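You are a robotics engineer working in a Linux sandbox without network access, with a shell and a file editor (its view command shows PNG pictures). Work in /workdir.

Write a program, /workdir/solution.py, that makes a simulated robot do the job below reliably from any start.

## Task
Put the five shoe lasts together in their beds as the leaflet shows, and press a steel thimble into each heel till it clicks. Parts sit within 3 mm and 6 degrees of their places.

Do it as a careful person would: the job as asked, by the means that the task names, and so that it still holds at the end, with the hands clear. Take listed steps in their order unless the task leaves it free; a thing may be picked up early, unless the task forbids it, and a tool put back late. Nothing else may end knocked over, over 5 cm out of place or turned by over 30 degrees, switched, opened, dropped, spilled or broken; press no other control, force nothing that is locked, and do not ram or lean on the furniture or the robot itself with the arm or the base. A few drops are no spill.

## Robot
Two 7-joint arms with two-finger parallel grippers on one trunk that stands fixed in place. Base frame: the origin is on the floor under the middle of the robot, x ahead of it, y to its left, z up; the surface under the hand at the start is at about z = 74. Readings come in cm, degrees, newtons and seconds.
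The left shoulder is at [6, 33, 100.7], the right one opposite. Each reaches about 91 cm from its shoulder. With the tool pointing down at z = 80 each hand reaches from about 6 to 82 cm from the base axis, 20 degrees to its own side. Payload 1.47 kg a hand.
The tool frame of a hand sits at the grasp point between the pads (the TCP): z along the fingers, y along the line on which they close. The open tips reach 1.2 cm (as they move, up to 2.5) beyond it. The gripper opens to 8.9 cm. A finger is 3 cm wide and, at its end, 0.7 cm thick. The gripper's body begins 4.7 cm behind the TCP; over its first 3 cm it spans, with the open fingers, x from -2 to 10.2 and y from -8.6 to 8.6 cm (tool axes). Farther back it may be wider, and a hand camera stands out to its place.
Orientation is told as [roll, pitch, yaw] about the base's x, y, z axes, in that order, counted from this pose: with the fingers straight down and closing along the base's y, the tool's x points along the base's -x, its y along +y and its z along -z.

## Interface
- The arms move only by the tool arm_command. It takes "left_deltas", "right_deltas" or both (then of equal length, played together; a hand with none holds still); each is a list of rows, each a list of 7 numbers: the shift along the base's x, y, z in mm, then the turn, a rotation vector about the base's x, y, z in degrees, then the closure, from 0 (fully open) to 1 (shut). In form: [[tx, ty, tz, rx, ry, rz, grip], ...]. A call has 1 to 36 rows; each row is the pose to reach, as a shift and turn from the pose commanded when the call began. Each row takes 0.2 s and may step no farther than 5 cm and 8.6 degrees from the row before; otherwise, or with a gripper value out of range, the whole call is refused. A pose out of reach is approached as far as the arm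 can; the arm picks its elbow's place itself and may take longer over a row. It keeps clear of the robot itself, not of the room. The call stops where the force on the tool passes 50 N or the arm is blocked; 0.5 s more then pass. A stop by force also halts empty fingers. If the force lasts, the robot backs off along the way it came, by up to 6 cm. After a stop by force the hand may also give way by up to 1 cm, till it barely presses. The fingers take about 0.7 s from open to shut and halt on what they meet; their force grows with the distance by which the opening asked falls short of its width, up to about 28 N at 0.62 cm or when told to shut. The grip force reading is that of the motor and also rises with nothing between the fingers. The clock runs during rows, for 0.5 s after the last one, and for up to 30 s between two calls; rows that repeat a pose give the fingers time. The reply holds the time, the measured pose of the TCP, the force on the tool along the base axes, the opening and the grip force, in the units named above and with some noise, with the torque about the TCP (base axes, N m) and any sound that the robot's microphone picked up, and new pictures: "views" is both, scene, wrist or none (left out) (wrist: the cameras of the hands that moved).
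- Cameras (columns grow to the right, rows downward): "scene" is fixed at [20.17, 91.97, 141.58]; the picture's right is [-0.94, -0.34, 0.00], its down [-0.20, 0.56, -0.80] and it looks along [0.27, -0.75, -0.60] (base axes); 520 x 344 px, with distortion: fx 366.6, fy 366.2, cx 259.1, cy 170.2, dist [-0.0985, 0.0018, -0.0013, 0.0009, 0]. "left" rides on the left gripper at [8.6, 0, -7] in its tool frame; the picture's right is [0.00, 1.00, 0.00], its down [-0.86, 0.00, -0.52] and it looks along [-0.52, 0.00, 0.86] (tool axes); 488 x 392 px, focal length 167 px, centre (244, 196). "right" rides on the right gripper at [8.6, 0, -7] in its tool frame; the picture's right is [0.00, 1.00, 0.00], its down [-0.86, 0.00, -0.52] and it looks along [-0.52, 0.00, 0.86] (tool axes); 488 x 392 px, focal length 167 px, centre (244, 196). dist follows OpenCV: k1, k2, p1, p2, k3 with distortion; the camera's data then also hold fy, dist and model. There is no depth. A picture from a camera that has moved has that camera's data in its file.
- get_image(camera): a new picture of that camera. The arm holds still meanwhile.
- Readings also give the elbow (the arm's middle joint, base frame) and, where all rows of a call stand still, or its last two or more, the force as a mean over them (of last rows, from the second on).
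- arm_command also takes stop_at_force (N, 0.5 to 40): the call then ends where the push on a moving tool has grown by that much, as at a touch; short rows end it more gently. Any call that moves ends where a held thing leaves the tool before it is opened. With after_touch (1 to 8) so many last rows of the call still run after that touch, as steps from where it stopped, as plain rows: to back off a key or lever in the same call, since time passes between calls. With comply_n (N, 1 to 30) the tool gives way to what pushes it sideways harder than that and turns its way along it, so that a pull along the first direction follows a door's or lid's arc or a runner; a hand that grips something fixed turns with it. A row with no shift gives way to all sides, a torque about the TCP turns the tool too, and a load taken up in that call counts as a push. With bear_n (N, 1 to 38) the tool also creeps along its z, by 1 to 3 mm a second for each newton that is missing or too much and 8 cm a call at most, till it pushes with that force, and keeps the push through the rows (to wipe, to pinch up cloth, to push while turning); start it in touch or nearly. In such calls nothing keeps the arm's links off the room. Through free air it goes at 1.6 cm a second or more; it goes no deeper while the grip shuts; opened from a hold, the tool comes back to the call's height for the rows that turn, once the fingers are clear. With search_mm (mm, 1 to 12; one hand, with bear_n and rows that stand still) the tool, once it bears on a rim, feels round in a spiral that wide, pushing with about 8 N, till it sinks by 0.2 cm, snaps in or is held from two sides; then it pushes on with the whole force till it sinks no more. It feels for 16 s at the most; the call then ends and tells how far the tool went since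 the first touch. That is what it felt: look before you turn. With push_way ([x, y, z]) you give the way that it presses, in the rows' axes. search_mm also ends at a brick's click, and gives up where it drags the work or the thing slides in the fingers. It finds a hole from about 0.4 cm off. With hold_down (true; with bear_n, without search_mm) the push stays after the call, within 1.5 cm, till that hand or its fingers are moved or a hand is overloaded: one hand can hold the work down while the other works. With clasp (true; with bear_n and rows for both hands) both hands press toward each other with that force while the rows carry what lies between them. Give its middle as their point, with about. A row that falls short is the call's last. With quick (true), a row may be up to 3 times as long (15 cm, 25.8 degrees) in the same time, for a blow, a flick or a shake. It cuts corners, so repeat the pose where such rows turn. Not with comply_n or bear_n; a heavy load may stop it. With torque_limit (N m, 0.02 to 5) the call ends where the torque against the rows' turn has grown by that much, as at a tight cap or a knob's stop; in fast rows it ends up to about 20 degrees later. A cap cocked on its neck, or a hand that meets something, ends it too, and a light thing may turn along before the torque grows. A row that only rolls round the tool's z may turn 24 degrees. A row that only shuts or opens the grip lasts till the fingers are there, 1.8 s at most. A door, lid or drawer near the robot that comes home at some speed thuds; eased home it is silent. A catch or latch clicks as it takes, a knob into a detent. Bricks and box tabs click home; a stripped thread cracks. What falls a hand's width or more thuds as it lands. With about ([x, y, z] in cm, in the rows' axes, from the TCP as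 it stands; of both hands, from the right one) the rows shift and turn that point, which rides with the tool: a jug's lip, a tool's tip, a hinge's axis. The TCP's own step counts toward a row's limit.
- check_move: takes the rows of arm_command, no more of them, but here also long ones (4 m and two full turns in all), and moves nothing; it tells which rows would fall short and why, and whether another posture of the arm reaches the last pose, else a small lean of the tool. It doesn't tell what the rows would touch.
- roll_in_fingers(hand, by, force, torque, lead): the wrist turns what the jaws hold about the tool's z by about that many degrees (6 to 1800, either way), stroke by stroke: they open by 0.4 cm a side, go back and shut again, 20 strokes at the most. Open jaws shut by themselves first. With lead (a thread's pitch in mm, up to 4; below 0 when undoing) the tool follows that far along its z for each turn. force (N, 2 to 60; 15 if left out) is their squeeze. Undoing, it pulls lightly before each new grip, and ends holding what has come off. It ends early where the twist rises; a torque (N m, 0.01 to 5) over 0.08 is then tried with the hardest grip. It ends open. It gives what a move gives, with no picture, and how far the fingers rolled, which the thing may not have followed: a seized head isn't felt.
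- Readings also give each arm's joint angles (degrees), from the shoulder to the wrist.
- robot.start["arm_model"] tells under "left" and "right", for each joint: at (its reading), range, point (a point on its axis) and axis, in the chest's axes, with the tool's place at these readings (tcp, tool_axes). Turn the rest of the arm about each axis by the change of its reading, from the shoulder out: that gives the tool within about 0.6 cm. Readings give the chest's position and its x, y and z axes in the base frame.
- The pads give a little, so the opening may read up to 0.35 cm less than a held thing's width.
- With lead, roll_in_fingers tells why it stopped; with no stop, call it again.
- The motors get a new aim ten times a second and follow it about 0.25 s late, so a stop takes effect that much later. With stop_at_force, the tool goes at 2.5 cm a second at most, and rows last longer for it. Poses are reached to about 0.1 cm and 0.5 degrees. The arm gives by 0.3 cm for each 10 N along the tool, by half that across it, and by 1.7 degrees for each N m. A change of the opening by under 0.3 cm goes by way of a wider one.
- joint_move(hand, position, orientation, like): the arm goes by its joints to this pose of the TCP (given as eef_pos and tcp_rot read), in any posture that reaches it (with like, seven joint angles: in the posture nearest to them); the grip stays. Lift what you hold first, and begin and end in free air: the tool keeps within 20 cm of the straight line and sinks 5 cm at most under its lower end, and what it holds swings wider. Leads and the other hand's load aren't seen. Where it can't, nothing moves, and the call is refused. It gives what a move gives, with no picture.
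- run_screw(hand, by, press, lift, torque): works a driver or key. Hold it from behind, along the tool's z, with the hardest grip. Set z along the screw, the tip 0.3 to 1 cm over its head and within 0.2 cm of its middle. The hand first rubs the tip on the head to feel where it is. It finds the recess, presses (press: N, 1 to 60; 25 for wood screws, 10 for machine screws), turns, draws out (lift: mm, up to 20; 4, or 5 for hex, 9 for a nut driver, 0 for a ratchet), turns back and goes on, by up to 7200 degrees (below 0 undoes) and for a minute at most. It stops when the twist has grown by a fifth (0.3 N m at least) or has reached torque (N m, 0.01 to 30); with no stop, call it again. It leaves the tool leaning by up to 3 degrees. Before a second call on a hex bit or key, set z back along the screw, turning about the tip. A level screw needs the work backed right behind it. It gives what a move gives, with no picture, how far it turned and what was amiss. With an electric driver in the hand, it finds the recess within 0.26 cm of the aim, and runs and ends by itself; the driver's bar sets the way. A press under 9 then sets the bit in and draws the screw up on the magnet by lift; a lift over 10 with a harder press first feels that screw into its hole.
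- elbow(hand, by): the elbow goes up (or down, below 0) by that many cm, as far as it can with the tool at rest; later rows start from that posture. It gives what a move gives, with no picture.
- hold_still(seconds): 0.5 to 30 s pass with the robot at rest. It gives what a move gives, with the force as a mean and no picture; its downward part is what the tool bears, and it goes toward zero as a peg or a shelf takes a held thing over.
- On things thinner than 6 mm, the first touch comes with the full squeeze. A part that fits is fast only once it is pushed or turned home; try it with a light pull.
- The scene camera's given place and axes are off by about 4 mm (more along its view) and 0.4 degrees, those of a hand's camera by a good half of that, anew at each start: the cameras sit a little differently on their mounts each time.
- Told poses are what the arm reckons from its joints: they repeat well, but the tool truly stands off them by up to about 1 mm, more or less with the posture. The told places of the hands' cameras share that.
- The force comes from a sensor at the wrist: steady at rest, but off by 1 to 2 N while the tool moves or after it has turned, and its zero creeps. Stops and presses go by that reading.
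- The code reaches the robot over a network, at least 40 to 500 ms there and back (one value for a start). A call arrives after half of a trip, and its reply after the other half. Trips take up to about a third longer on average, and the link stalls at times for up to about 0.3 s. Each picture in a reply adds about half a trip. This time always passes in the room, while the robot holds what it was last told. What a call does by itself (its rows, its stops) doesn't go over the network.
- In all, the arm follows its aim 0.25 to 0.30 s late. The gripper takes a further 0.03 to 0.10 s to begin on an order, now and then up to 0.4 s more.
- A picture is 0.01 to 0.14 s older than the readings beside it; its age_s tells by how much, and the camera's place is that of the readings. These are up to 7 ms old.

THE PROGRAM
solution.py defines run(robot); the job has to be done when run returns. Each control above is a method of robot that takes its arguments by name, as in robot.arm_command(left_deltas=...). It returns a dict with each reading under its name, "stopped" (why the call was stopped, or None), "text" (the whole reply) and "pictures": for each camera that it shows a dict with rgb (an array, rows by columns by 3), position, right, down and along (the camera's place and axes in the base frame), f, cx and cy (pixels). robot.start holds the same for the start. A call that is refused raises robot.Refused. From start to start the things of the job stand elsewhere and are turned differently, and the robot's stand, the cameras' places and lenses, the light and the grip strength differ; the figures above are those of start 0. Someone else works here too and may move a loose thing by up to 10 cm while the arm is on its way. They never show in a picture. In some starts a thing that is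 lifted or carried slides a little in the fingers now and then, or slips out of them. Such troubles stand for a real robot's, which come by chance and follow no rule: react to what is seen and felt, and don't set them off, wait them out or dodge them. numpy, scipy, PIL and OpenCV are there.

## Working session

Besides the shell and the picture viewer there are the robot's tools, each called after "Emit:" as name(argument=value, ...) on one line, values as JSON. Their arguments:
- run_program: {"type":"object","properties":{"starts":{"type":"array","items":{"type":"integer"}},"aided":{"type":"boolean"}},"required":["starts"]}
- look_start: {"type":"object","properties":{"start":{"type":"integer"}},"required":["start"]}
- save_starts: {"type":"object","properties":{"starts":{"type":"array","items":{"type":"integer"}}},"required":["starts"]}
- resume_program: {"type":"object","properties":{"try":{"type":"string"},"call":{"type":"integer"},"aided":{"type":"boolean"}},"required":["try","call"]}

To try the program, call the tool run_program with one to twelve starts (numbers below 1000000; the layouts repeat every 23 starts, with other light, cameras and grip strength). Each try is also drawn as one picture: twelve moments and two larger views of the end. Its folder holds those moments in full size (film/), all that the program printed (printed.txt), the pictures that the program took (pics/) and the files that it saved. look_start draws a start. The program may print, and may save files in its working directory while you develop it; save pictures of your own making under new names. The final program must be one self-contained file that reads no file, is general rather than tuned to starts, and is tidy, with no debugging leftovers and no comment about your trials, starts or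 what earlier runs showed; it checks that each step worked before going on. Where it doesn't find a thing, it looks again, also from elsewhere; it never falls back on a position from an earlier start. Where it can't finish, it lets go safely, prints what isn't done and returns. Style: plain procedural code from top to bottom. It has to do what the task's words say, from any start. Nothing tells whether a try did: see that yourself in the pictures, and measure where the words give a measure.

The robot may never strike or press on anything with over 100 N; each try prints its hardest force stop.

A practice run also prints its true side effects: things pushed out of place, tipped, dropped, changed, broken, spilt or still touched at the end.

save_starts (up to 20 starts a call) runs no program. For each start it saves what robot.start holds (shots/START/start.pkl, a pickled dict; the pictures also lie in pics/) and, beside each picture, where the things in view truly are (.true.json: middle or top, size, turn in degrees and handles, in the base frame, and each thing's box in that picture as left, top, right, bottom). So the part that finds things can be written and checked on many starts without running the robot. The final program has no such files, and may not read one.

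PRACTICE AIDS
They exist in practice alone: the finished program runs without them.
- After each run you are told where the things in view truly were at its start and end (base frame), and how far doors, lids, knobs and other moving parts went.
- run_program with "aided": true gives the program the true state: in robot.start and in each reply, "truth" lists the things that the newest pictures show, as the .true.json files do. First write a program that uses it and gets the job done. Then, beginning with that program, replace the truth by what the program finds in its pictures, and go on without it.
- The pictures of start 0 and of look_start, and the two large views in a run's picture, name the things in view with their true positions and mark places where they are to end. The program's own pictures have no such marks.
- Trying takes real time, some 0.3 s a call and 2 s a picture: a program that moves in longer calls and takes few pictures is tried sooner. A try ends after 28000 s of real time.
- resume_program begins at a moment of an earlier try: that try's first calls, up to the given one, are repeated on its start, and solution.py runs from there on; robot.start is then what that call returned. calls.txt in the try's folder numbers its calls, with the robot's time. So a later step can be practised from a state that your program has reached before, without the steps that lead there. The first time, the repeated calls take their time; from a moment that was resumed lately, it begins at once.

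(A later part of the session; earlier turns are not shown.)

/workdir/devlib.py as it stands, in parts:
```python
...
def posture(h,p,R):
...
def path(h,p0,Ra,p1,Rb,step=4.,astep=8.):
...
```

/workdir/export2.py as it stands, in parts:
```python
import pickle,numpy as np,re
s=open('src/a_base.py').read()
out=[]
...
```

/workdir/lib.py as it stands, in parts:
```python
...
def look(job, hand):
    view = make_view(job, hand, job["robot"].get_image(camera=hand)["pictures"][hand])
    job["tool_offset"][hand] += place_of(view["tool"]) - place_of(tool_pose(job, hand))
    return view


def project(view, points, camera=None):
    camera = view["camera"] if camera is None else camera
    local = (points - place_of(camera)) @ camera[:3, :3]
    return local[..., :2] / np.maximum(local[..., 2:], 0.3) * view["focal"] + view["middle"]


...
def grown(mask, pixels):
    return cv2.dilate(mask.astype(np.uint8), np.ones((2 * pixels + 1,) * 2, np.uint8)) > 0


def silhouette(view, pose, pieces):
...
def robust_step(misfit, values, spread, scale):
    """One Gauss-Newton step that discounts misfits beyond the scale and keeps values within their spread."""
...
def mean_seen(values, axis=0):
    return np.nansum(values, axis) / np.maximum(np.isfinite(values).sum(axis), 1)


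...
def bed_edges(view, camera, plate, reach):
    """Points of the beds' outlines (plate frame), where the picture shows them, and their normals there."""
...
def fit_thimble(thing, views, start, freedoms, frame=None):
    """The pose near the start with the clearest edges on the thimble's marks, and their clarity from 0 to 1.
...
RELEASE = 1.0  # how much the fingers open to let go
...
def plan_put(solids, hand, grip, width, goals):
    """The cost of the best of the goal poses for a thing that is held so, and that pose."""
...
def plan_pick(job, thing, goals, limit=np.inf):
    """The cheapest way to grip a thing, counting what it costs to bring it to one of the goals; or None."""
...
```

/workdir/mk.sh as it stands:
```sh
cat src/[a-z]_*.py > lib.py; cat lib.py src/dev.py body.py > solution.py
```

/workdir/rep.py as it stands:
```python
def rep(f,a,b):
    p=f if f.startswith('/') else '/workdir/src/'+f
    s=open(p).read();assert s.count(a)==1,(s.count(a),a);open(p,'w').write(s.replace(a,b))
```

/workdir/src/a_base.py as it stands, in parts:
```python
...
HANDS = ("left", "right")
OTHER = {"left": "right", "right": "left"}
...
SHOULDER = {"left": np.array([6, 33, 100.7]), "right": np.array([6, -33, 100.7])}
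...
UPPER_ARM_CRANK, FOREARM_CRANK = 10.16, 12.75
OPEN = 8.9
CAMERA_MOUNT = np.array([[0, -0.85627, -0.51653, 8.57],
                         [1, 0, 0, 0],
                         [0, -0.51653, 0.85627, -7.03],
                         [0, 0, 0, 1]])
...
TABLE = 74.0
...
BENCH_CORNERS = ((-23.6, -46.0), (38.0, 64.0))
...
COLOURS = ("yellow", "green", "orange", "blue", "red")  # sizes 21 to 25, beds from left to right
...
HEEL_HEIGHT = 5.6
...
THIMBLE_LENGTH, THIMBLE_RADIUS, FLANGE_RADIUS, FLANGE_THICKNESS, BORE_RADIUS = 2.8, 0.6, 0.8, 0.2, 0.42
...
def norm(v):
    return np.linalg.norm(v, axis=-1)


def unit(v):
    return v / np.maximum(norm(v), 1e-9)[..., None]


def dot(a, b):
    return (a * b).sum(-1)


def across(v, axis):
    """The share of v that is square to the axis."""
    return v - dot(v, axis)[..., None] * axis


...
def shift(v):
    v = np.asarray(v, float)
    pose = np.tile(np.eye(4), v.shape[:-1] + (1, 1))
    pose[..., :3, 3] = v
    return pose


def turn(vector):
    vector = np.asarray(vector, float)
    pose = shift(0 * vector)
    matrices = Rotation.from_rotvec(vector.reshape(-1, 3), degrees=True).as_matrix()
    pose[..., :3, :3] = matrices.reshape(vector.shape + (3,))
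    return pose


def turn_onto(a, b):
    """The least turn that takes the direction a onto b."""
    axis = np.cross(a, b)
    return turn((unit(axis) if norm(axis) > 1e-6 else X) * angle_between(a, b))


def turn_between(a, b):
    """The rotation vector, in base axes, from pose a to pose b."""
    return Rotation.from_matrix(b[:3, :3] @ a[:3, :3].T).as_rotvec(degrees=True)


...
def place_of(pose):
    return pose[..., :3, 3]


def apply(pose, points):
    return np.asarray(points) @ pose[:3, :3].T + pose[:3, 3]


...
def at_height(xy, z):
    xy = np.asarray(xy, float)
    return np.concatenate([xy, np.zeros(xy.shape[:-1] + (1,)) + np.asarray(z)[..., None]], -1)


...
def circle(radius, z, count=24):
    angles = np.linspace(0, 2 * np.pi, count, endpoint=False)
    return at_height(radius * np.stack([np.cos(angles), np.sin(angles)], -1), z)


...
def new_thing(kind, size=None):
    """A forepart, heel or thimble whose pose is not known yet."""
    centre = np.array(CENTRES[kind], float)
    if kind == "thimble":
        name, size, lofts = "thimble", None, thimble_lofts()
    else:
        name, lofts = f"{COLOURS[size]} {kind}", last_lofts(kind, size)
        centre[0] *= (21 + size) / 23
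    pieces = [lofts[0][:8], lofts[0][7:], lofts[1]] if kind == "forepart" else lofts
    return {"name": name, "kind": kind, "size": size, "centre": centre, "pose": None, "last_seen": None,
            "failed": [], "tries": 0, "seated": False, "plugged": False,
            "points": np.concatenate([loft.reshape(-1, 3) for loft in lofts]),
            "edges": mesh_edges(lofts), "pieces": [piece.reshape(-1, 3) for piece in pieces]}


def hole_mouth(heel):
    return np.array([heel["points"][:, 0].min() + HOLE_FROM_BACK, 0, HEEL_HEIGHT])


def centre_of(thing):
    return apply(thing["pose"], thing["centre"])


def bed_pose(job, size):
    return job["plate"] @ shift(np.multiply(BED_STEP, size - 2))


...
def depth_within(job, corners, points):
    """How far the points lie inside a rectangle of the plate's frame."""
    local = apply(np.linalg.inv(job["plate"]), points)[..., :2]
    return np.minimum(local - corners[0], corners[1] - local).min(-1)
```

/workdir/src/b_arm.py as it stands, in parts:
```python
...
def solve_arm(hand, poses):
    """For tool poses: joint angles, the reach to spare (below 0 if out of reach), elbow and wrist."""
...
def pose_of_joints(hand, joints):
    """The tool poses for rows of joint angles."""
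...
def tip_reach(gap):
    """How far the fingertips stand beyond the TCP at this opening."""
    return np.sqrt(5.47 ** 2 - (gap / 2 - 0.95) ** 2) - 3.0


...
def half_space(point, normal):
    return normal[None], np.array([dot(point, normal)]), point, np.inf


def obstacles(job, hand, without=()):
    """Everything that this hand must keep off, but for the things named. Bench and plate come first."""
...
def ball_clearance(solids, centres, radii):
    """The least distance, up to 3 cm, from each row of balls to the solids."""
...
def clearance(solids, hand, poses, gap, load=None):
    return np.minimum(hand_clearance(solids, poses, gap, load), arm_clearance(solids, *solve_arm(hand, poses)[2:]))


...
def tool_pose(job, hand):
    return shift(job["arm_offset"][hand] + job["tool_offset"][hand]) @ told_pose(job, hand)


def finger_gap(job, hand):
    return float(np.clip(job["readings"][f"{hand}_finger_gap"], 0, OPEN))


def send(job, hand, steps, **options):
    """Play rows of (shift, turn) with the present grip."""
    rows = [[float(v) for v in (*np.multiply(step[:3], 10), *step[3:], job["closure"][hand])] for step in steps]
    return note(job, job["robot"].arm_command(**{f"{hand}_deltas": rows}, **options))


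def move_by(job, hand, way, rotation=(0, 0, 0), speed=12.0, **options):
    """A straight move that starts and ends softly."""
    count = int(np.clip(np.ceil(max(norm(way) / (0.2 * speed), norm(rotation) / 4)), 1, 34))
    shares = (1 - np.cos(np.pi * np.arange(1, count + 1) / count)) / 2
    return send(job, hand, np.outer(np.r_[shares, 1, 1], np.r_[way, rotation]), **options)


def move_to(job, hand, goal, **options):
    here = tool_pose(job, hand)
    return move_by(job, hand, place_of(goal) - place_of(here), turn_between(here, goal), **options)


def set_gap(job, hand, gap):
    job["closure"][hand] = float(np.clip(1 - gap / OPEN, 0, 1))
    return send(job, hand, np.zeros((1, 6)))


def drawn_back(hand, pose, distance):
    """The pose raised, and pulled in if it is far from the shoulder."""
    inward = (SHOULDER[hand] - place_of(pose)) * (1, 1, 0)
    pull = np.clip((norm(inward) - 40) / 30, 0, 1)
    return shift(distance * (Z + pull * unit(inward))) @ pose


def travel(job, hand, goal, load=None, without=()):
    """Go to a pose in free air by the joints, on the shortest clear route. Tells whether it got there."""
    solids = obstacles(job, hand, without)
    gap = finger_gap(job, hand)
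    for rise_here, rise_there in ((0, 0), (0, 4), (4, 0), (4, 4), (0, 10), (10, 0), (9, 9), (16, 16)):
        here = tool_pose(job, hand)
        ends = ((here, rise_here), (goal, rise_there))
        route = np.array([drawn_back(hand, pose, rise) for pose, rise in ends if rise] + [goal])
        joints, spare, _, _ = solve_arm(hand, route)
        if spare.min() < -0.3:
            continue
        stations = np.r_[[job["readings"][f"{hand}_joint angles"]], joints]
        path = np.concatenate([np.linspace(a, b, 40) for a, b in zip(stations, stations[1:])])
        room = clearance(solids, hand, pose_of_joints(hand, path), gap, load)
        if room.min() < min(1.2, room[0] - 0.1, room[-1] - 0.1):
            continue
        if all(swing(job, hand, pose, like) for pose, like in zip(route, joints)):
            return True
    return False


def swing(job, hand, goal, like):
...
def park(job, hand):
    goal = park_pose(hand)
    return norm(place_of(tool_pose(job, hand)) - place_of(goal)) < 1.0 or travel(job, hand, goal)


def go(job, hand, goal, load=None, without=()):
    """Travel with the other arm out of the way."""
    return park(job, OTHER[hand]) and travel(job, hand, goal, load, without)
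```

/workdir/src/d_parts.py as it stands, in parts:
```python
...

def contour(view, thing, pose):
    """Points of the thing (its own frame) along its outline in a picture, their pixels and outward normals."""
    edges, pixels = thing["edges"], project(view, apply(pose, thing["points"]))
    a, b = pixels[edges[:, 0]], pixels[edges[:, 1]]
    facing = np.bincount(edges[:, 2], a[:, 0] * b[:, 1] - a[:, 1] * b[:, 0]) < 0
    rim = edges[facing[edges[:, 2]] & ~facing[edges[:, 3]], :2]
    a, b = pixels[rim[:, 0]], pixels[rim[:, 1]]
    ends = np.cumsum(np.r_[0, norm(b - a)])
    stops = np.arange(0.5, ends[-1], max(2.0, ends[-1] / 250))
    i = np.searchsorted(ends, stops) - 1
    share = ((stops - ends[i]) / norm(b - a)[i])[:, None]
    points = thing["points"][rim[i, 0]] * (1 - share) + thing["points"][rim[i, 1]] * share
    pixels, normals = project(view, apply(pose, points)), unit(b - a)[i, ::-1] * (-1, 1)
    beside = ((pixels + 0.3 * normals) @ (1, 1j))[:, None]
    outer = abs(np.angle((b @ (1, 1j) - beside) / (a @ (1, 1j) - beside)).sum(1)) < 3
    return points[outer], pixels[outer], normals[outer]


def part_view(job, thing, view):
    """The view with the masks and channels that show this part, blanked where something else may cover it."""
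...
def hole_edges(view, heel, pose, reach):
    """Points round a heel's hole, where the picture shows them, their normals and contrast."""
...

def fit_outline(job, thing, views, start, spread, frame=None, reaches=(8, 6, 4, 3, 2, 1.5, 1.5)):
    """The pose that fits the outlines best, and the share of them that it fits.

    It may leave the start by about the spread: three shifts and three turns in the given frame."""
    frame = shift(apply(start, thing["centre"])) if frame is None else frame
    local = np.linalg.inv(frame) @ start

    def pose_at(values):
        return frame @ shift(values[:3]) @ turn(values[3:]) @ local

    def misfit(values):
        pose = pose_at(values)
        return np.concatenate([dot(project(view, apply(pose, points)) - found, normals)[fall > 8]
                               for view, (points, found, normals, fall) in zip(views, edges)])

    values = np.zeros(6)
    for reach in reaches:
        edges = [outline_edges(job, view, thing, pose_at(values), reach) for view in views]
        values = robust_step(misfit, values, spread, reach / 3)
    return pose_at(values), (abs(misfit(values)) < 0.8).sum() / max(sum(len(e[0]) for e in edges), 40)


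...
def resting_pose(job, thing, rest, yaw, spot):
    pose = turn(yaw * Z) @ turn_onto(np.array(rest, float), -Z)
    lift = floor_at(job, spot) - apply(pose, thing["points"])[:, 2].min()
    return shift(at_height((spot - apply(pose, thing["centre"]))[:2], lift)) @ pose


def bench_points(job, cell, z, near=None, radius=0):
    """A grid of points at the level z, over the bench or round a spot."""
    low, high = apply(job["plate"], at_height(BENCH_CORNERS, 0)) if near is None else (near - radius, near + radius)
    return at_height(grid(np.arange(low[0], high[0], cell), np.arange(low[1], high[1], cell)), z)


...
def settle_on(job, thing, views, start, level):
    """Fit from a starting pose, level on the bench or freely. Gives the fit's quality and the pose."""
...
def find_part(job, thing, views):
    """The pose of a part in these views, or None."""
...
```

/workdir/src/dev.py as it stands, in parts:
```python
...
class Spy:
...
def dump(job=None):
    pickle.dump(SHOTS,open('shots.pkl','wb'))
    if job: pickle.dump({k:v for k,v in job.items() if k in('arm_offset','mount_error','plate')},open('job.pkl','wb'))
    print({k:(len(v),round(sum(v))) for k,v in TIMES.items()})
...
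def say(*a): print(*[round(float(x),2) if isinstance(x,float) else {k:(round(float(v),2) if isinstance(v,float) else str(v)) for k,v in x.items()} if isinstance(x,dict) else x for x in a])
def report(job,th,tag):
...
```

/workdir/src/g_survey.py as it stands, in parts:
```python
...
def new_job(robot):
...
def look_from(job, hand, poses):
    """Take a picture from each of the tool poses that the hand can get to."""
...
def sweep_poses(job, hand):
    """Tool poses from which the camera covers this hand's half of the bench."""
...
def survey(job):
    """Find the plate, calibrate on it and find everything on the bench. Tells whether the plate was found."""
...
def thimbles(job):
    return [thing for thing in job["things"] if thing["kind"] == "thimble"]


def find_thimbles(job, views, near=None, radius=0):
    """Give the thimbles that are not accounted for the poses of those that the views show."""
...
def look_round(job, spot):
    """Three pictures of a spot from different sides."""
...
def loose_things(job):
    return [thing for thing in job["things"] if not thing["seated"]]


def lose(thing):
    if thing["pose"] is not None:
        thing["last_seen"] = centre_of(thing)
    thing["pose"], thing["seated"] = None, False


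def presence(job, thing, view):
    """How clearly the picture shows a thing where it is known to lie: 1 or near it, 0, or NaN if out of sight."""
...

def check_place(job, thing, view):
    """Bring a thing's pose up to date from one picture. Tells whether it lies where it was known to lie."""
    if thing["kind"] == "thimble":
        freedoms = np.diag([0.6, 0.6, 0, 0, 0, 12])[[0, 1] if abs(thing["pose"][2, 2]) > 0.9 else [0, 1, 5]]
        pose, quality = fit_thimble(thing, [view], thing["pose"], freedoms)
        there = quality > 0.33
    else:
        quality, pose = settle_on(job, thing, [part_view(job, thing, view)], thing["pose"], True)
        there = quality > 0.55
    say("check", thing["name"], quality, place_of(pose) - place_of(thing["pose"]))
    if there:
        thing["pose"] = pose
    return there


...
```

```bash
cd /workdir && python - <<'EOF'
import sys;sys.path.insert(0,'/workdir')
from rep import rep
s=open('src/g_survey.py').read()
a=s.index('def check_place(')
s=s[:a]+'''def moved_things(job, views, spot):
    """The loose things round a spot that the pictures do not show where they were known to lie."""
    near = [thing for thing in loose_things(job) if thing["pose"] is not None and norm(centre_of(thing) - spot) < 22]
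    shares = [np.array([presence(job, thing, view) for view in views]) for thing in near]
    return [thing for thing, share in zip(near, shares) if np.isfinite(share).any() and mean_seen(share) < 0.7]


def check_place(job, thing, view):
    """Bring a thing's pose up to date from one picture. Tells whether it lies where it was known to lie."""
    if thing["kind"] == "thimble":
        freedoms = np.diag([0.6, 0.6, 0, 0, 0, 12])[[0, 1] if abs(thing["pose"][2, 2]) > 0.9 else [0, 1, 5]]
        pose, quality = fit_thimble(thing, [view], thing["pose"], freedoms)
        there = quality > 0.33
    else:
        quality, pose = settle_on(job, thing, [part_view(job, thing, view)], thing["pose"], True)
        there = quality > 0.55
    say("check", thing["name"], quality, place_of(pose) - place_of(thing["pose"]))
    if there:
        thing["pose"] = pose
    return there


def find_lost(job, views, near=None, radius=0):
    for thing in job["things"]:
        if thing["pose"] is None and thing["kind"] != "thimble":
            thing["pose"] = find_part(job, thing, views)
    if any(thing["pose"] is None for thing in thimbles(job)):
        find_thimbles(job, views, near, radius)


def look_again(job, spot):
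    """Bring the poses of the things round a spot up to date."""
    spot = at_height(spot[:2], TABLE + 2)
    views = look_round(job, spot)
    for thing in moved_things(job, views, spot):
        lose(thing)
    find_lost(job, views, spot, 20)


def search(job, thing):
    """Look for a thing where it was last seen, then all over the bench, then from other sides."""
    if thing["pose"] is None and thing["last_seen"] is not None:
        look_again(job, thing["last_seen"])
    if thing["pose"] is None:
        find_lost(job, [view for hand in HANDS for view in look_from(job, hand, sweep_poses(job, hand))])
    spots = bench_points(job, 18, TABLE).reshape(-1, 3)
    for spot in sorted(spots, key=lambda spot: 0 if thing["last_seen"] is None else norm(spot - thing["last_seen"])):
        if thing["pose"] is None:
            look_again(job, spot)
    return thing["pose"] is not None


'''
open('src/g_survey.py','w').write(s)
rep('b_arm.py','''    """The pose raised, and pulled in if it is far from the shoulder."""
    inward = (SHOULDER[hand] - place_of(pose)) * (1, 1, 0)
    pull = np.clip((norm(inward) - 40) / 30, 0, 1)
    return shift(distance * (Z + pull * unit(inward))) @ pose
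''','''    """The pose raised, and pulled in as far as the arm's reach asks."""
    inward = unit((SHOULDER[hand] - place_of(pose)) * (1, 1, 0))
    poses = shift(distance * (Z + np.outer(np.linspace(0, 1, 11), inward))) @ pose
    return poses[np.argmax(solve_arm(hand, poses)[1] > 0.3)]
''')
rep('b_arm.py','''    solids = obstacles(job, hand, without)
    gap = finger_gap(job, hand)
    for rise_here, rise_there in ((0, 0), (0, 4), (4, 0), (4, 4), (0, 10), (10, 0), (9, 9), (16, 16)):
''','''    layers = obstacles(job, hand, without), [half_space((TABLE + HEEL_HEIGHT - 0.6) * Z, Z)]
    gap = finger_gap(job, hand)
    for rise_here, rise_there in sorted(itertools.product((0, 3, 7, 11, 16), repeat=2), key=sum):
''')
rep('b_arm.py','''        room = clearance(solids, hand, pose_of_joints(hand, path), gap, load)
        if room.min() < min(1.2, room[0] - 0.1, room[-1] - 0.1):
            continue
        if all(swing(job, hand, pose, like) for pose, like in zip(route, joints)):
            return True
    return False
''','''        poses = pose_of_joints(hand, path)
        if all(keeps_clear(clearance(solids, hand, poses, gap, load), poses) for solids in layers):
            if all(swing(job, hand, pose, like) for pose, like in zip(route, joints)):
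                return True
            if finger_gap(job, hand) < gap - 1:
                break
    return False


def keeps_clear(room, poses):
    """Whether a path has room enough. It may have less only while it rises from its start or sinks to its end."""
    needs = [room[end] - 0.3 + 0.3 * norm(across(place_of(poses) - place_of(poses[end]), Z)) for end in (0, -1)]
    return (room >= np.minimum(np.minimum(*needs), 1.2)).all()
''')
EOF
cat > src/h_work.py <<'EOF'
# ---------------------------------------------------------------- picking up and holding

HOVER = 7.0  # how far back from a grip, or above a goal, the hand stops to look


def pick_up(job, thing, plan):
    """Grip and lift a thing. Gives the hold (hand, thing, and its pose in the tool frame), or None."""
    hand, spot = plan["hand"], centre_of(thing)
    say("plan", thing["name"], {k: v for k, v in plan.items() if k != "pose"}, plan["pose"][:3, 2], plan["pose"][:3, 0])
    grasp, hover = np.linalg.inv(thing["pose"]) @ plan["pose"], plan["pose"] @ shift(-HOVER * Z)
    set_gap(job, hand, plan["opening"])
    if not go(job, hand, hover):
        thing["failed"].append(plan["pose"])
        say("NO ROUTE")
        return None
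    view = look(job, hand)
    if not check_place(job, thing, view):
        lose(thing)
        return None
    report(job, thing, "hover")
    if not thing["doubted"] and moved_things(job, [view], spot):
        say("NEIGHBOUR", [t["name"] for t in moved_things(job, [view], spot)])
        thing["doubted"] = True
        look_again(job, spot)
        return None
    thing["doubted"] = False
    if norm(centre_of(thing) - spot) > 0.5:
        return None
    blocked = move_to(job, hand, thing["pose"] @ grasp, stop_at_force=5)["stopped"]
    if not blocked and not presence(job, thing, look_between_fingers(job, hand)) < 0.6:
        set_gap(job, hand, 0)
        gap = finger_gap(job, hand)
        hold = {"hand": hand, "thing": thing, "grip": np.linalg.inv(tool_pose(job, hand)) @ thing["pose"]}
        if abs(gap - plan["width"]) < 0.15 * plan["width"] + 0.3:
            move_by(job, hand, 1.5 * Z, speed=4)
            say("gap", gap, finger_gap(job, hand))
            if finger_gap(job, hand) > gap - 0.5 and see_hold(job, hold):
                return hold
            if finger_gap(job, hand) > EMPTY:
                move_by(job, hand, -1.5 * Z, speed=0.6, stop_at_force=4)
        set_gap(job, hand, max(plan["opening"], gap + RELEASE))
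    say("PICK FAILED", blocked)
    thing["failed"].append(plan["pose"])
    lose(thing)
    move_to(job, hand, hover, speed=6)
    return None


def look_between_fingers(job, hand):
    """A picture for what lies between the fingers, which they cannot hide."""
    view = look(job, hand)
    return dict(view, hidden=view["palm"], whole=view)


def grip_point(hold):
    return apply(hold["grip"], THIMBLE_LENGTH * Z) if hold["thing"]["kind"] == "thimble" else 1.5 * Z


def line_of_sight(hold):
    return unit(grip_point(hold) - place_of(CAMERA_MOUNT))


def see_hold(job, hold):
    """Measure how the thing sits in the fingers. Gives the picture, or None if it is not seen there."""
    hand, thing = hold["hand"], hold["thing"]
    if finger_gap(job, hand) < EMPTY:
        return None
    view = look_between_fingers(job, hand)
    start, frame = view["tool"] @ hold["grip"], view["tool"] @ shift(grip_point(hold))
    if thing["kind"] == "thimble":
        slide = np.r_[np.cross(Y, line_of_sight(hold)), 0, 0, 0]
        fits = [fit_thimble(thing, [view], start, freedoms, frame)
                for freedoms in ([0.2 * slide], [slide], [slide, (0, 0, 0, 0, 40, 0)])]
        (pose, quality), _ = max(zip(fits, (0, 0.06, 0.2)), key=lambda entry: entry[0][1] - entry[1])
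        good = quality > 0.18
    else:
        views = [part_view(job, thing, view)]
        pose, quality = fit_outline(job, thing, views, start, (0.3, 0.05, 0.3, 1.5, 4, 2), frame)
        if quality < 0.7:
            wide = fit_outline(job, thing, views, start, (1, 0.3, 1, 8, 15, 12), frame, (16, 12) + REACHES)
            pose, quality = max((pose, quality), wide, key=lambda fit: fit[1])
        good = quality > 0.45
    grip = np.linalg.inv(view["tool"]) @ pose
    say("hold", quality, apply(grip, thing["centre"]) - apply(hold["grip"], thing["centre"]), turn_between(hold["grip"], grip), finger_gap(job, hand))
    thing["pose"] = pose if good else start
    hold["grip"] = np.linalg.inv(view["tool"]) @ thing["pose"]
    report(job, thing, "held")
    return view["whole"] if good else None


def follow_hand(job, hold):
    hold["thing"]["pose"] = tool_pose(job, hold["hand"]) @ hold["grip"]
    return finger_gap(job, hold["hand"]) > EMPTY


def carry(job, hold, pose):
    """Bring the held thing to a pose in free air. Gives the picture of it there, or None."""
    thing = hold["thing"]
    load = apply(hold["grip"], thing["points"][::3])
    arrived = go(job, hold["hand"], pose @ np.linalg.inv(hold["grip"]), load, [thing])
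    return see_hold(job, hold) if follow_hand(job, hold) and arrived else None


def move_held(job, hold, pose, **options):
    move_to(job, hold["hand"], pose @ np.linalg.inv(hold["grip"]), **options)
    return follow_hand(job, hold)


def feel_along(job, hold, aim, path):
    """Lead the held thing slowly through (x, y, z, speed) in the aim's frame till it meets something."""
    rows, start = [np.zeros((1, 3))], place_of(hold["thing"]["pose"])
    for *point, speed in path:
        way = apply(aim, point) - start
        rows.append(np.linspace(rows[-1][-1], way, int(norm(way - rows[-1][-1]) / (0.2 * speed)) + 2)[1:])
    rows = np.concatenate(rows[1:])
    rows = rows[np.linspace(0, len(rows) - 1, min(len(rows), 36)).round().astype(int)]
    send(job, hold["hand"], np.c_[rows, 0 * rows], stop_at_force=3.5)
    return follow_hand(job, hold)


def let_go(job, hold, rise):
    hand = hold["hand"]
    set_gap(job, hand, finger_gap(job, hand) + RELEASE)
    move_by(job, hand, rise * Z, speed=8)


# ---------------------------------------------------------------- putting things together

def ring_of_nudges(*radii):
    return [np.zeros(3)] * 2 + [nudge for i, radius in enumerate(radii) for nudge in circle(radius, 0, 6 * i + 6)]


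# For each kind: the way into its place as (x, y, z, speed), the height under which it is in, and
# the shifts to try where it snags. The heel comes down behind the forepart and closes up to it.
WAYS_IN = {
    "forepart": (((0, 0, 1.2, 0), (0, 0, -0.25, 0.6)), 0.22, ring_of_nudges(0.25)),
    "heel": (((-0.25, 0, 6, 0), (-0.25, 0, 5.1, 0.7), (-0.05, 0, 4.5, 0.5), (0, 0, 0.7, 1.4), (0, 0, -0.25, 0.7)),
             0.25, ring_of_nudges(0.2)),
    "thimble": (((0, 0, 0.6, 0), (0, 0, -0.4, 0.45), (0, 0, -1.1, 0.6)), -0.6, ring_of_nudges(0.14, 0.28))}


def plate_shift(job, view):
    """By how much the plate stands off its known place as the arm reckons it in this posture."""
    def misfit(values):
        return dot(project(view, apply(job["plate"], points) + values) - found, normals)

    values = np.zeros(3)
    for reach in (3, 2, 1.5):
        points, found, normals = bed_edges(view, view["camera"], shift(values) @ job["plate"], reach)
        values = robust_step(misfit, values, (0.04, 0.04, 0.02), reach / 4)
    say("plate", values, len(points))
    return values


def lead_in(job, hold, aim):
    """Lead the held thing into its place, trying again beside it where it snags. Tells whether it is in."""
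    thing, hand = hold["thing"], hold["hand"]
    (entry, *path), depth, nudges = WAYS_IN[thing["kind"]]
    for nudge in nudges:
        above = aim @ shift(entry[:3] + nudge)
        for _ in range(4):
            if norm(place_of(thing["pose"]) - place_of(above)) < 0.06:
                break
            if not (move_held(job, hold, above, stop_at_force=5) and see_hold(job, hold)):
                return False
        if not feel_along(job, hold, aim @ shift(nudge), path):
            return False
        height = (place_of(thing["pose"]) - place_of(aim))[2]
        say("lead", nudge, place_of(np.linalg.inv(aim) @ thing["pose"]), job["readings"][hand + "_contact_force"])
        if not see_hold(job, hold):
            return False
        height = (place_of(thing["pose"]) - place_of(aim))[2]
        if height < depth:
            return True
        if thing["kind"] == "thimble" and nudge is nudges[0]:
            sight = line_of_sight(hold)
            hold["grip"] = shift(-height * sight / (tool_pose(job, hand)[2, :3] @ sight)) @ hold["grip"]
        move_by(job, hand, max(entry[2] - height, 0.5) * Z, speed=4)
        follow_hand(job, hold)
    return False


def seat_part(job, hold, goal):
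    """Put a forepart into its bed, or slide a heel down its forepart's dovetail. Tells whether it let go."""
    thing = hold["thing"]
    view = carry(job, hold, shift(HOVER * Z) @ goal)
    if view is None:
        return False
    offset = shift(plate_shift(job, view))
    aim = offset @ goal
    if thing["kind"] == "heel":
        forepart = part(job, "forepart", thing["size"])
        if presence(job, forepart, view) < 0.6:
            lose(forepart)
            return False
        aim, q = fit_outline(job, forepart, [part_view(job, forepart, view)], offset @ forepart["pose"],
                             (0.04, 0.04, 0.01, 0.01, 0.01, 0.5), reaches=REACHES[3:])
        say("forepart", q, place_of(aim) - place_of(goal))
    if not lead_in(job, hold, aim):
        return False
    let_go(job, hold, HOVER)
    view = look(job, hold["hand"])
    check_seat(job, thing, [dict(view, camera=shift(-plate_shift(job, view)) @ view["camera"])])
    report(job, thing, "put")
    return True


def check_seat(job, thing, views):
    """Measure whether a part sits in its place."""
    goal = bed_pose(job, thing["size"])
    views = [part_view(job, thing, view) for view in views]
    pose, quality = fit_outline(job, thing, views, goal, (0.3, 0.3, 0.1, 1, 1, 3))
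    off = apply(pose, thing["centre"]) - apply(goal, thing["centre"])
    say("seat", thing["name"], quality, off, turn_between(goal, pose))
    if quality > 0.5 and norm(off) < 0.3 and norm(turn_between(goal, pose)) < 5:
        thing["pose"] = fit_outline(job, thing, views, goal, (0.3, 0.3, 0.01, 0.01, 0.01, 3))[0]
        thing["seated"] = True
    else:
        lose(thing)


def hole_pose(heel):
    """The pose of a thimble whose foot stands in the mouth of this heel's hole."""
    return heel["pose"] @ shift(hole_mouth(heel))


def hole_shift(job, heel, view):
    """By how much the picture shows a heel's hole off its known place, or None if it does not show it."""
    def misfit(values):
        return dot(project(view, apply(heel["pose"], points) + values) - found, normals)[fall > 8]

    view, values = part_view(job, heel, view), np.zeros(3)
    for reach in REACHES[2:]:
        points, found, normals, fall = hole_edges(view, heel, shift(values) @ heel["pose"], reach)
        values = robust_step(misfit, values, (0.2, 0.2, 0.005), reach / 3)
    say("hole", values, (abs(misfit(values)) < 0.6).sum())
    return values if (abs(misfit(values)) < 0.6).sum() >= 10 else None


def seat_thimble(job, hold, heel, goal):
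    """Put a thimble into a heel's hole and press it home. Tells whether it let go."""
    thing = hold["thing"]
    aside = (goal @ np.linalg.inv(hold["grip"]))[:3, :3] @ np.cross(line_of_sight(hold), Y)
    sight = (goal @ np.linalg.inv(hold["grip"]))[:3, :3] @ line_of_sight(hold)
    view = carry(job, hold, shift(3.5 * Z + 2 * unit(across(aside, Z)) * (sight[2] < -0.8)) @ goal)
    if view is None:
        return False
    covered = view["hidden"] | grown(silhouette(view, thing["pose"], thing["pieces"]), 1)
    offset = hole_shift(job, heel, dict(view, hidden=covered))
    if not lead_in(job, hold, goal if offset is None else shift(offset) @ goal):
        return False
    mouth = at_height(place_of(thing["pose"])[:2], place_of(goal)[2])
    let_go(job, hold, 2.5)
    thing["pose"] = goal @ shift((FLANGE_THICKNESS - THIMBLE_LENGTH) * Z)
    thing["seated"] = heel["plugged"] = True
    press_home(job, hold["hand"], mouth)
    return True


def press_home(job, hand, mouth):
    set_gap(job, hand, 0)
    pose = tool_pose(job, hand)
    pose = turn_onto(pose[:3, 2], -Z) @ pose
    pose[:3, 3] = mouth + (tip_reach(0) + 1.2) * Z
    say("spare", solve_arm(hand, pose)[1])
    move_to(job, hand, pose)
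    for force in (6, 10, 14, 18, 24, 30):
        reply = send(job, hand, np.zeros((8, 6)), bear_n=force)
        say("press", force, place_of(tool_pose(job, hand)) - mouth - tip_reach(0) * Z, reply[hand + "_contact_force"], reply.get("heard"))
        if reply.get("heard"):
            break
    move_by(job, hand, 4 * Z, speed=6)


# ---------------------------------------------------------------- setting things down on the way

def free_spots(job, hand, thing):
    """Spots of the bench with room for the thing and the fingers round it, roomiest first."""
    points = bench_points(job, 2, TABLE + 2).reshape(-1, 3)
    points = points[depth_within(job, BENCH_CORNERS, points) > 5]
    radius = 3 if thing["kind"] == "thimble" else 6
    room = ball_clearance(obstacles(job, None, [thing])[1:], points[:, None], radius)
    reach = [norm(across(points - SHOULDER[arm], Z)) for arm in (hand, OTHER[hand])]
    costs = -4 * room + abs(reach[0] - 48) / 3 + np.maximum(reach[1] - 65, 0) / 4
    spots = []
    for i in np.argsort(costs):
        if room[i] > 0 and len(spots) < 6 and all(norm(points[i] - spot) > 6 for spot in spots):
            spots.append(points[i])
    return spots


def resting_poses(job, thing, rest, spot, step=30):
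    return np.array([resting_pose(job, thing, rest, yaw, spot) for yaw in range(0, 360, step)])


def plan_staging(job, hold, goals):
    """Where to set the held thing down so that it can be gripped anew for one of the goals; or None."""
    hand, thing = hold["hand"], hold["thing"]
    solids, held = obstacles(job, hand, [thing]), thing["pose"]
    least, best = np.inf, None
    for rest in (-Z, -held[2, :3]):
        for spot in free_spots(job, hand, thing):
            poses = resting_poses(job, thing, rest, spot)
            for half in (poses[:6], poses[6:]):
                cost, thing["pose"] = plan_put(solids, hand, hold["grip"], finger_gap(job, hand), half)
                if least > 25 and cost < least:
                    plan = plan_pick(job, thing, goals, least - cost)
                    if plan:
                        least, best = cost + plan["cost"], thing["pose"]
        if best is not None:
            break
    thing["pose"] = held
    say("staging", least, best)
    return best


def set_down(job, hold, goals):
    """Set the held thing on the bench, to be found and gripped anew."""
    thing, hand = hold["thing"], hold["hand"]
    if finger_gap(job, hand) > EMPTY:
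        pose = plan_staging(job, hold, goals)
        if pose is not None:
            carry(job, hold, shift(2.5 * Z) @ pose)
            move_held(job, hold, shift(Z) @ pose, stop_at_force=5)
        if finger_gap(job, hand) > EMPTY:
            drop = apply(thing["pose"], thing["points"])[:, 2].min() - TABLE
            feel_along(job, hold, shift(place_of(thing["pose"])), [(0, 0, -drop - 0.4, 0.5)])
            let_go(job, hold, HOVER)
            if pose is not None:
                thing["pose"] = pose
                if check_place(job, thing, look(job, hand)):
                    report(job, thing, "staged")
                    return
    say("LOST", thing["name"], place_of(tool_pose(job, hand)))
    lose(thing)


# ---------------------------------------------------------------- the job

LEAFLET_ORDER = ("orange", "green", "yellow", "red", "blue")
TRIES = 12


def part(job, kind, size):
    return next(thing for thing in job["things"] if (thing["kind"], thing["size"]) == (kind, size))


def advance(job, thing):
    """Bring a thing one move nearer to its place: into it, or to where it can be gripped better."""
    if thing["kind"] == "thimble":
        heel = next(heel for heel in job["things"] if heel["kind"] == "heel" and not heel["plugged"])
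        goals = hole_pose(heel) @ turn(np.outer(range(0, 360, 15), Z))
    else:
        goals = bed_pose(job, thing["size"])[None]
    plan = plan_pick(job, thing, goals)
    hold = plan and pick_up(job, thing, plan)
    if not hold:
        return
    hand = hold["hand"]
    _, goal = plan_put(obstacles(job, hand, [thing]), hand, hold["grip"], finger_gap(job, hand), goals)
    if goal is not None and plan["square"]:
        if seat_thimble(job, hold, heel, goal) if thing["kind"] == "thimble" else seat_part(job, hold, goal):
            return
    set_down(job, hold, goals)


def next_thing(job):
    """The first thing in the leaflet's order that is not in its place yet. Thimbles go from left to right."""
    parts = [part(job, kind, COLOURS.index(colour)) for kind in ("forepart", "heel") for colour in LEAFLET_ORDER]
    steel = sorted(thimbles(job), key=lambda thing: np.inf if thing["pose"] is None else -centre_of(thing)[1])
    return next((thing for thing in parts + steel if not thing["seated"]), None)


def work(job):
    thing = next_thing(job)
    while thing is not None and thing["tries"] < TRIES and search(job, thing):
        thing["tries"] += 1
        advance(job, thing)
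        thing = next_thing(job)


EOF
python - <<'EOF'
import sys;sys.path.insert(0,'/workdir')
from rep import rep
rep('a_base.py','OPEN = 8.9','OPEN, EMPTY = 8.9, 0.6')
rep('a_base.py','"plugged": False,','"plugged": False, "doubted": False,')
rep('d_parts.py','def fit_outline(job, thing, views, start, spread, frame=None, reaches=(8, 6, 4, 3, 2, 1.5, 1.5)):','def fit_outline(job, thing, views, start, spread, frame=None, reaches=REACHES):')
rep('d_parts.py','''def contour(view''','''REACHES = (8, 6, 4, 3, 2, 1.5, 1.5)  # pixels within which the rounds of a fit look for edges


def contour(view''')
EOF
cat > body.py <<'EOF'
def run(robot):
    job=new_job(Spy(robot));job['tag']='sweep'
    try:
        print(survey(job))
        work(job)
        for hand in HANDS: park(job,hand)
        print('RESULT',''.join('01'[t['seated']] for t in job['things']),[t['tries'] for t in job['things']])
    finally: dump(job); print(' '*1500)
EOF
sh mk.sh; python -c "import solution"
```

```text
(no output)
```

Emit:
run_program(starts=[10,13], aided=true)

```text
start 10: the program crashed; ended at 183 s after 129 calls; force stops 0; side effects: none; picture: runs/011_start10/film.png
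truly, at the start (base frame, cm): yellow last forepart middle [73.3, 38.5, 76.7], turned -91.0 degrees; yellow last heel middle [53.4, -23.9, 76.8], turned -100.0 degrees; green last forepart middle [49.6, 29.2, 76.7], turned -116.0 degrees; green last heel middle [71.9, -14.2, 76.8], turned -87.0 degrees; orange last forepart middle [60.8, 52.9, 76.7], turned -83.0 degrees; orange last heel middle [75.0, -28.7, 76.8], turned -119.0 degrees; blue last forepart middle [61.5, 29.3, 76.7], turned 166.0 degrees; blue last heel middle [40.2, -25.9, 76.8], turned -4.0 degrees; red last forepart middle [43.9, 38.6, 76.7], turned -86.0 degrees; red last heel middle [57.4, -35.5, 76.8], turned 102.0 degrees; steel thimble middle [73.3, 18.6, 75.4], turned 13.0 degrees; steel thimble middle [36.9, 6.8, 75.4], turned 165.0 degrees; steel thimble middle [36.2, 25.4, 75.4], turned 173.0 degrees; steel thimble middle [38.2, -18.4, 75.4], turned -172.0 degrees; steel thimble middle [45.4, -28.0, 75.4], turned 110.0 degrees; thimble block middle [42.5, 3.0, 74.8], turned -90.0 degrees
truly, at the end (base frame, cm): yellow last forepart middle [73.3, 38.5, 76.7], turned -91.0 degrees; yellow last heel middle [53.4, -23.9, 76.8], turned -100.0 degrees; green last forepart middle [61.4, 10.4, 77.9], turned -89.0 degrees; green last heel middle [71.9, -14.2, 76.8], turned -87.0 degrees; orange last forepart middle [61.7, 3.0, 77.9], turned -90.0 degrees; orange last heel middle [75.0, -28.7, 76.8], turned -119.0 degrees; blue last forepart middle [61.5, 29.3, 76.7], turned 166.0 degrees; blue last heel middle [40.2, -25.9, 76.8], turned -4.0 degrees; red last forepart middle [43.9, 38.6, 76.7], turned -86.0 degrees; red last heel middle [57.4, -35.5, 76.8], turned 102.0 degrees; steel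 thimble middle [73.3, 18.6, 75.4], turned 13.0 degrees; steel thimble middle [36.9, 6.8, 75.4], turned 165.0 degrees; steel thimble middle [36.2, 25.4, 75.4], turned 173.0 degrees; steel thimble middle [38.2, -18.4, 75.4], turned -172.0 degrees; steel thimble middle [45.4, -28.0, 75.4], turned 110.0 degrees; thimble block middle [42.5, 3.0, 74.8], turned -90.0 degrees
                                                                                                                                                                                                                                                                                                                                                                                                                                                                                                                                                                                                                                                                                                                                                                                                                                                                                                                                                                                                                                                                                                                                                                                                                                                                                                                                                                                                           
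Traceback (most recent call last):
  File "solution.py", line 1795, in run
    work(job)
    ~~~~^^^^^
  File "solution.py", line 1750, in work
    advance(job, thing)
    ~~~~~~~^^^^^^^^^^^^
  File "solution.py", line 1734, in advance
    if seat_thimble(job, hold, heel, goal) if thing["kind"] == "thimble" else seat_part(job, hold, goal):
                                                                              ~~~~~~~~~^^^^^^^^^^^^^^^^^
  File "solution.py", line 1576, in seat_part
    report(job, thing, "put")
    ~~~~~~^^^^^^^^^^^^^^^^^^^
  File "solution.py", line 1784, in report
    pts=th['points'];c=apply(th['pose'],(pts.min(0)+pts.max(0))/2)
                       ~~~~~^^^^^^^^^^^^^^^^^^^^^^^^^^^^^^^^^^^^^^
  File "solution.py", line 166, in apply
    return np.asarray(points) @ pose[:3, :3].T + pose[:3, 3]
                                ~~~~^^^^^^^^
TypeError: 'NoneType' object is not subscriptable

start 13: the program crashed; ended at 140 s after 89 calls; force stops 0; side effects: none; picture: runs/011_start13/film.png
truly, at the start (base frame, cm): yellow last forepart middle [62.2, 31.1, 76.7], turned 85.0 degrees; yellow last heel middle [47.6, -33.4, 76.8], turned -165.0 degrees; green last forepart middle [41.3, 17.7, 76.7], turned 121.0 degrees; green last heel middle [80.3, -38.0, 76.8], turned -74.0 degrees; orange last forepart middle [51.1, 31.8, 76.7], turned 171.0 degrees; orange last heel middle [69.6, -26.4, 76.8], turned -113.0 degrees; blue last forepart middle [77.1, 25.9, 76.7], turned 35.0 degrees; blue last heel middle [42.3, -21.0, 76.8], turned 63.0 degrees; red last forepart middle [38.3, 31.4, 76.7], turned 48.0 degrees; red last heel middle [59.2, -29.1, 76.8], turned -76.0 degrees; steel thimble middle [60.4, 21.9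, 75.4], turned -79.0 degrees; steel thimble middle [70.1, -5.3, 75.4], turned -137.0 degrees; steel thimble middle [69.2, 10.8, 75.4], turned -147.0 degrees; steel thimble middle [41.5, -27.2, 75.4], turned -173.0 degrees; steel thimble middle [38.0, 8.9, 75.4], turned -12.0 degrees; thimble block middle [42.5, -2.0, 74.8], turned -90.0 degrees
truly, at the end (base frame, cm): yellow last forepart middle [62.2, 31.1, 76.7], turned 85.0 degrees; yellow last heel middle [47.6, -33.4, 76.8], turned -165.0 degrees; green last forepart middle [41.3, 17.7, 76.7], turned 121.0 degrees; orange last forepart middle [61.8, -2.0, 77.9], turned -89.0 degrees; orange last heel middle [69.6, -26.4, 76.8], turned -113.0 degrees; blue last forepart middle [77.1, 25.9, 76.7], turned 35.0 degrees; blue last heel middle [42.3, -21.0, 76.8], turned 63.0 degrees; red last forepart middle [38.3, 31.4, 76.7], turned 48.0 degrees; red last heel middle [59.2, -29.1, 76.8], turned -76.0 degrees; steel thimble middle [60.4, 21.9, 75.4], turned -79.0 degrees; steel thimble middle [70.1, -5.3, 75.4], turned -137.0 degrees; steel thimble middle [69.2, 10.8, 75.4], turned -147.0 degrees; steel thimble middle [41.5, -27.2, 75.4], turned -173.0 degrees; steel thimble middle [38.0, 8.9, 75.4], turned -12.0 degrees; thimble block middle [42.5, -2.0, 74.8], turned -90.0 degrees; leaflet middle [91.9, -3.3, 87.3], turned -89.0 degrees
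                                                                                                                                                                                                                                                                                                                                                                                                                                                                                                                                                                                                                                                                                                                                                                                                                                                                                                                                                                                                                                                                                                                                                                                                                                                                                                                                                                                                           
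Traceback (most recent call last):
  File "solution.py", line 1795, in run
    work(job)
    ~~~~^^^^^
  File "solution.py", line 1750, in work
    advance(job, thing)
    ~~~~~~~^^^^^^^^^^^^
  File "solution.py", line 1734, in advance
    if seat_thimble(job, hold, heel, goal) if thing["kind"] == "thimble" else seat_part(job, hold, goal):
                                                                              ~~~~~~~~~^^^^^^^^^^^^^^^^^
  File "solution.py", line 1576, in seat_part
    report(job, thing, "put")
    ~~~~~~^^^^^^^^^^^^^^^^^^^
  File "solution.py", line 1784, in report
    pts=th['points'];c=apply(th['pose'],(pts.min(0)+pts.max(0))/2)
                       ~~~~~^^^^^^^^^^^^^^^^^^^^^^^^^^^^^^^^^^^^^^
  File "solution.py", line 166, in apply
    return np.asarray(points) @ pose[:3, :3].T + pose[:3, 3]
                                ~~~~^^^^^^^^
TypeError: 'NoneType' object is not subscriptable
```

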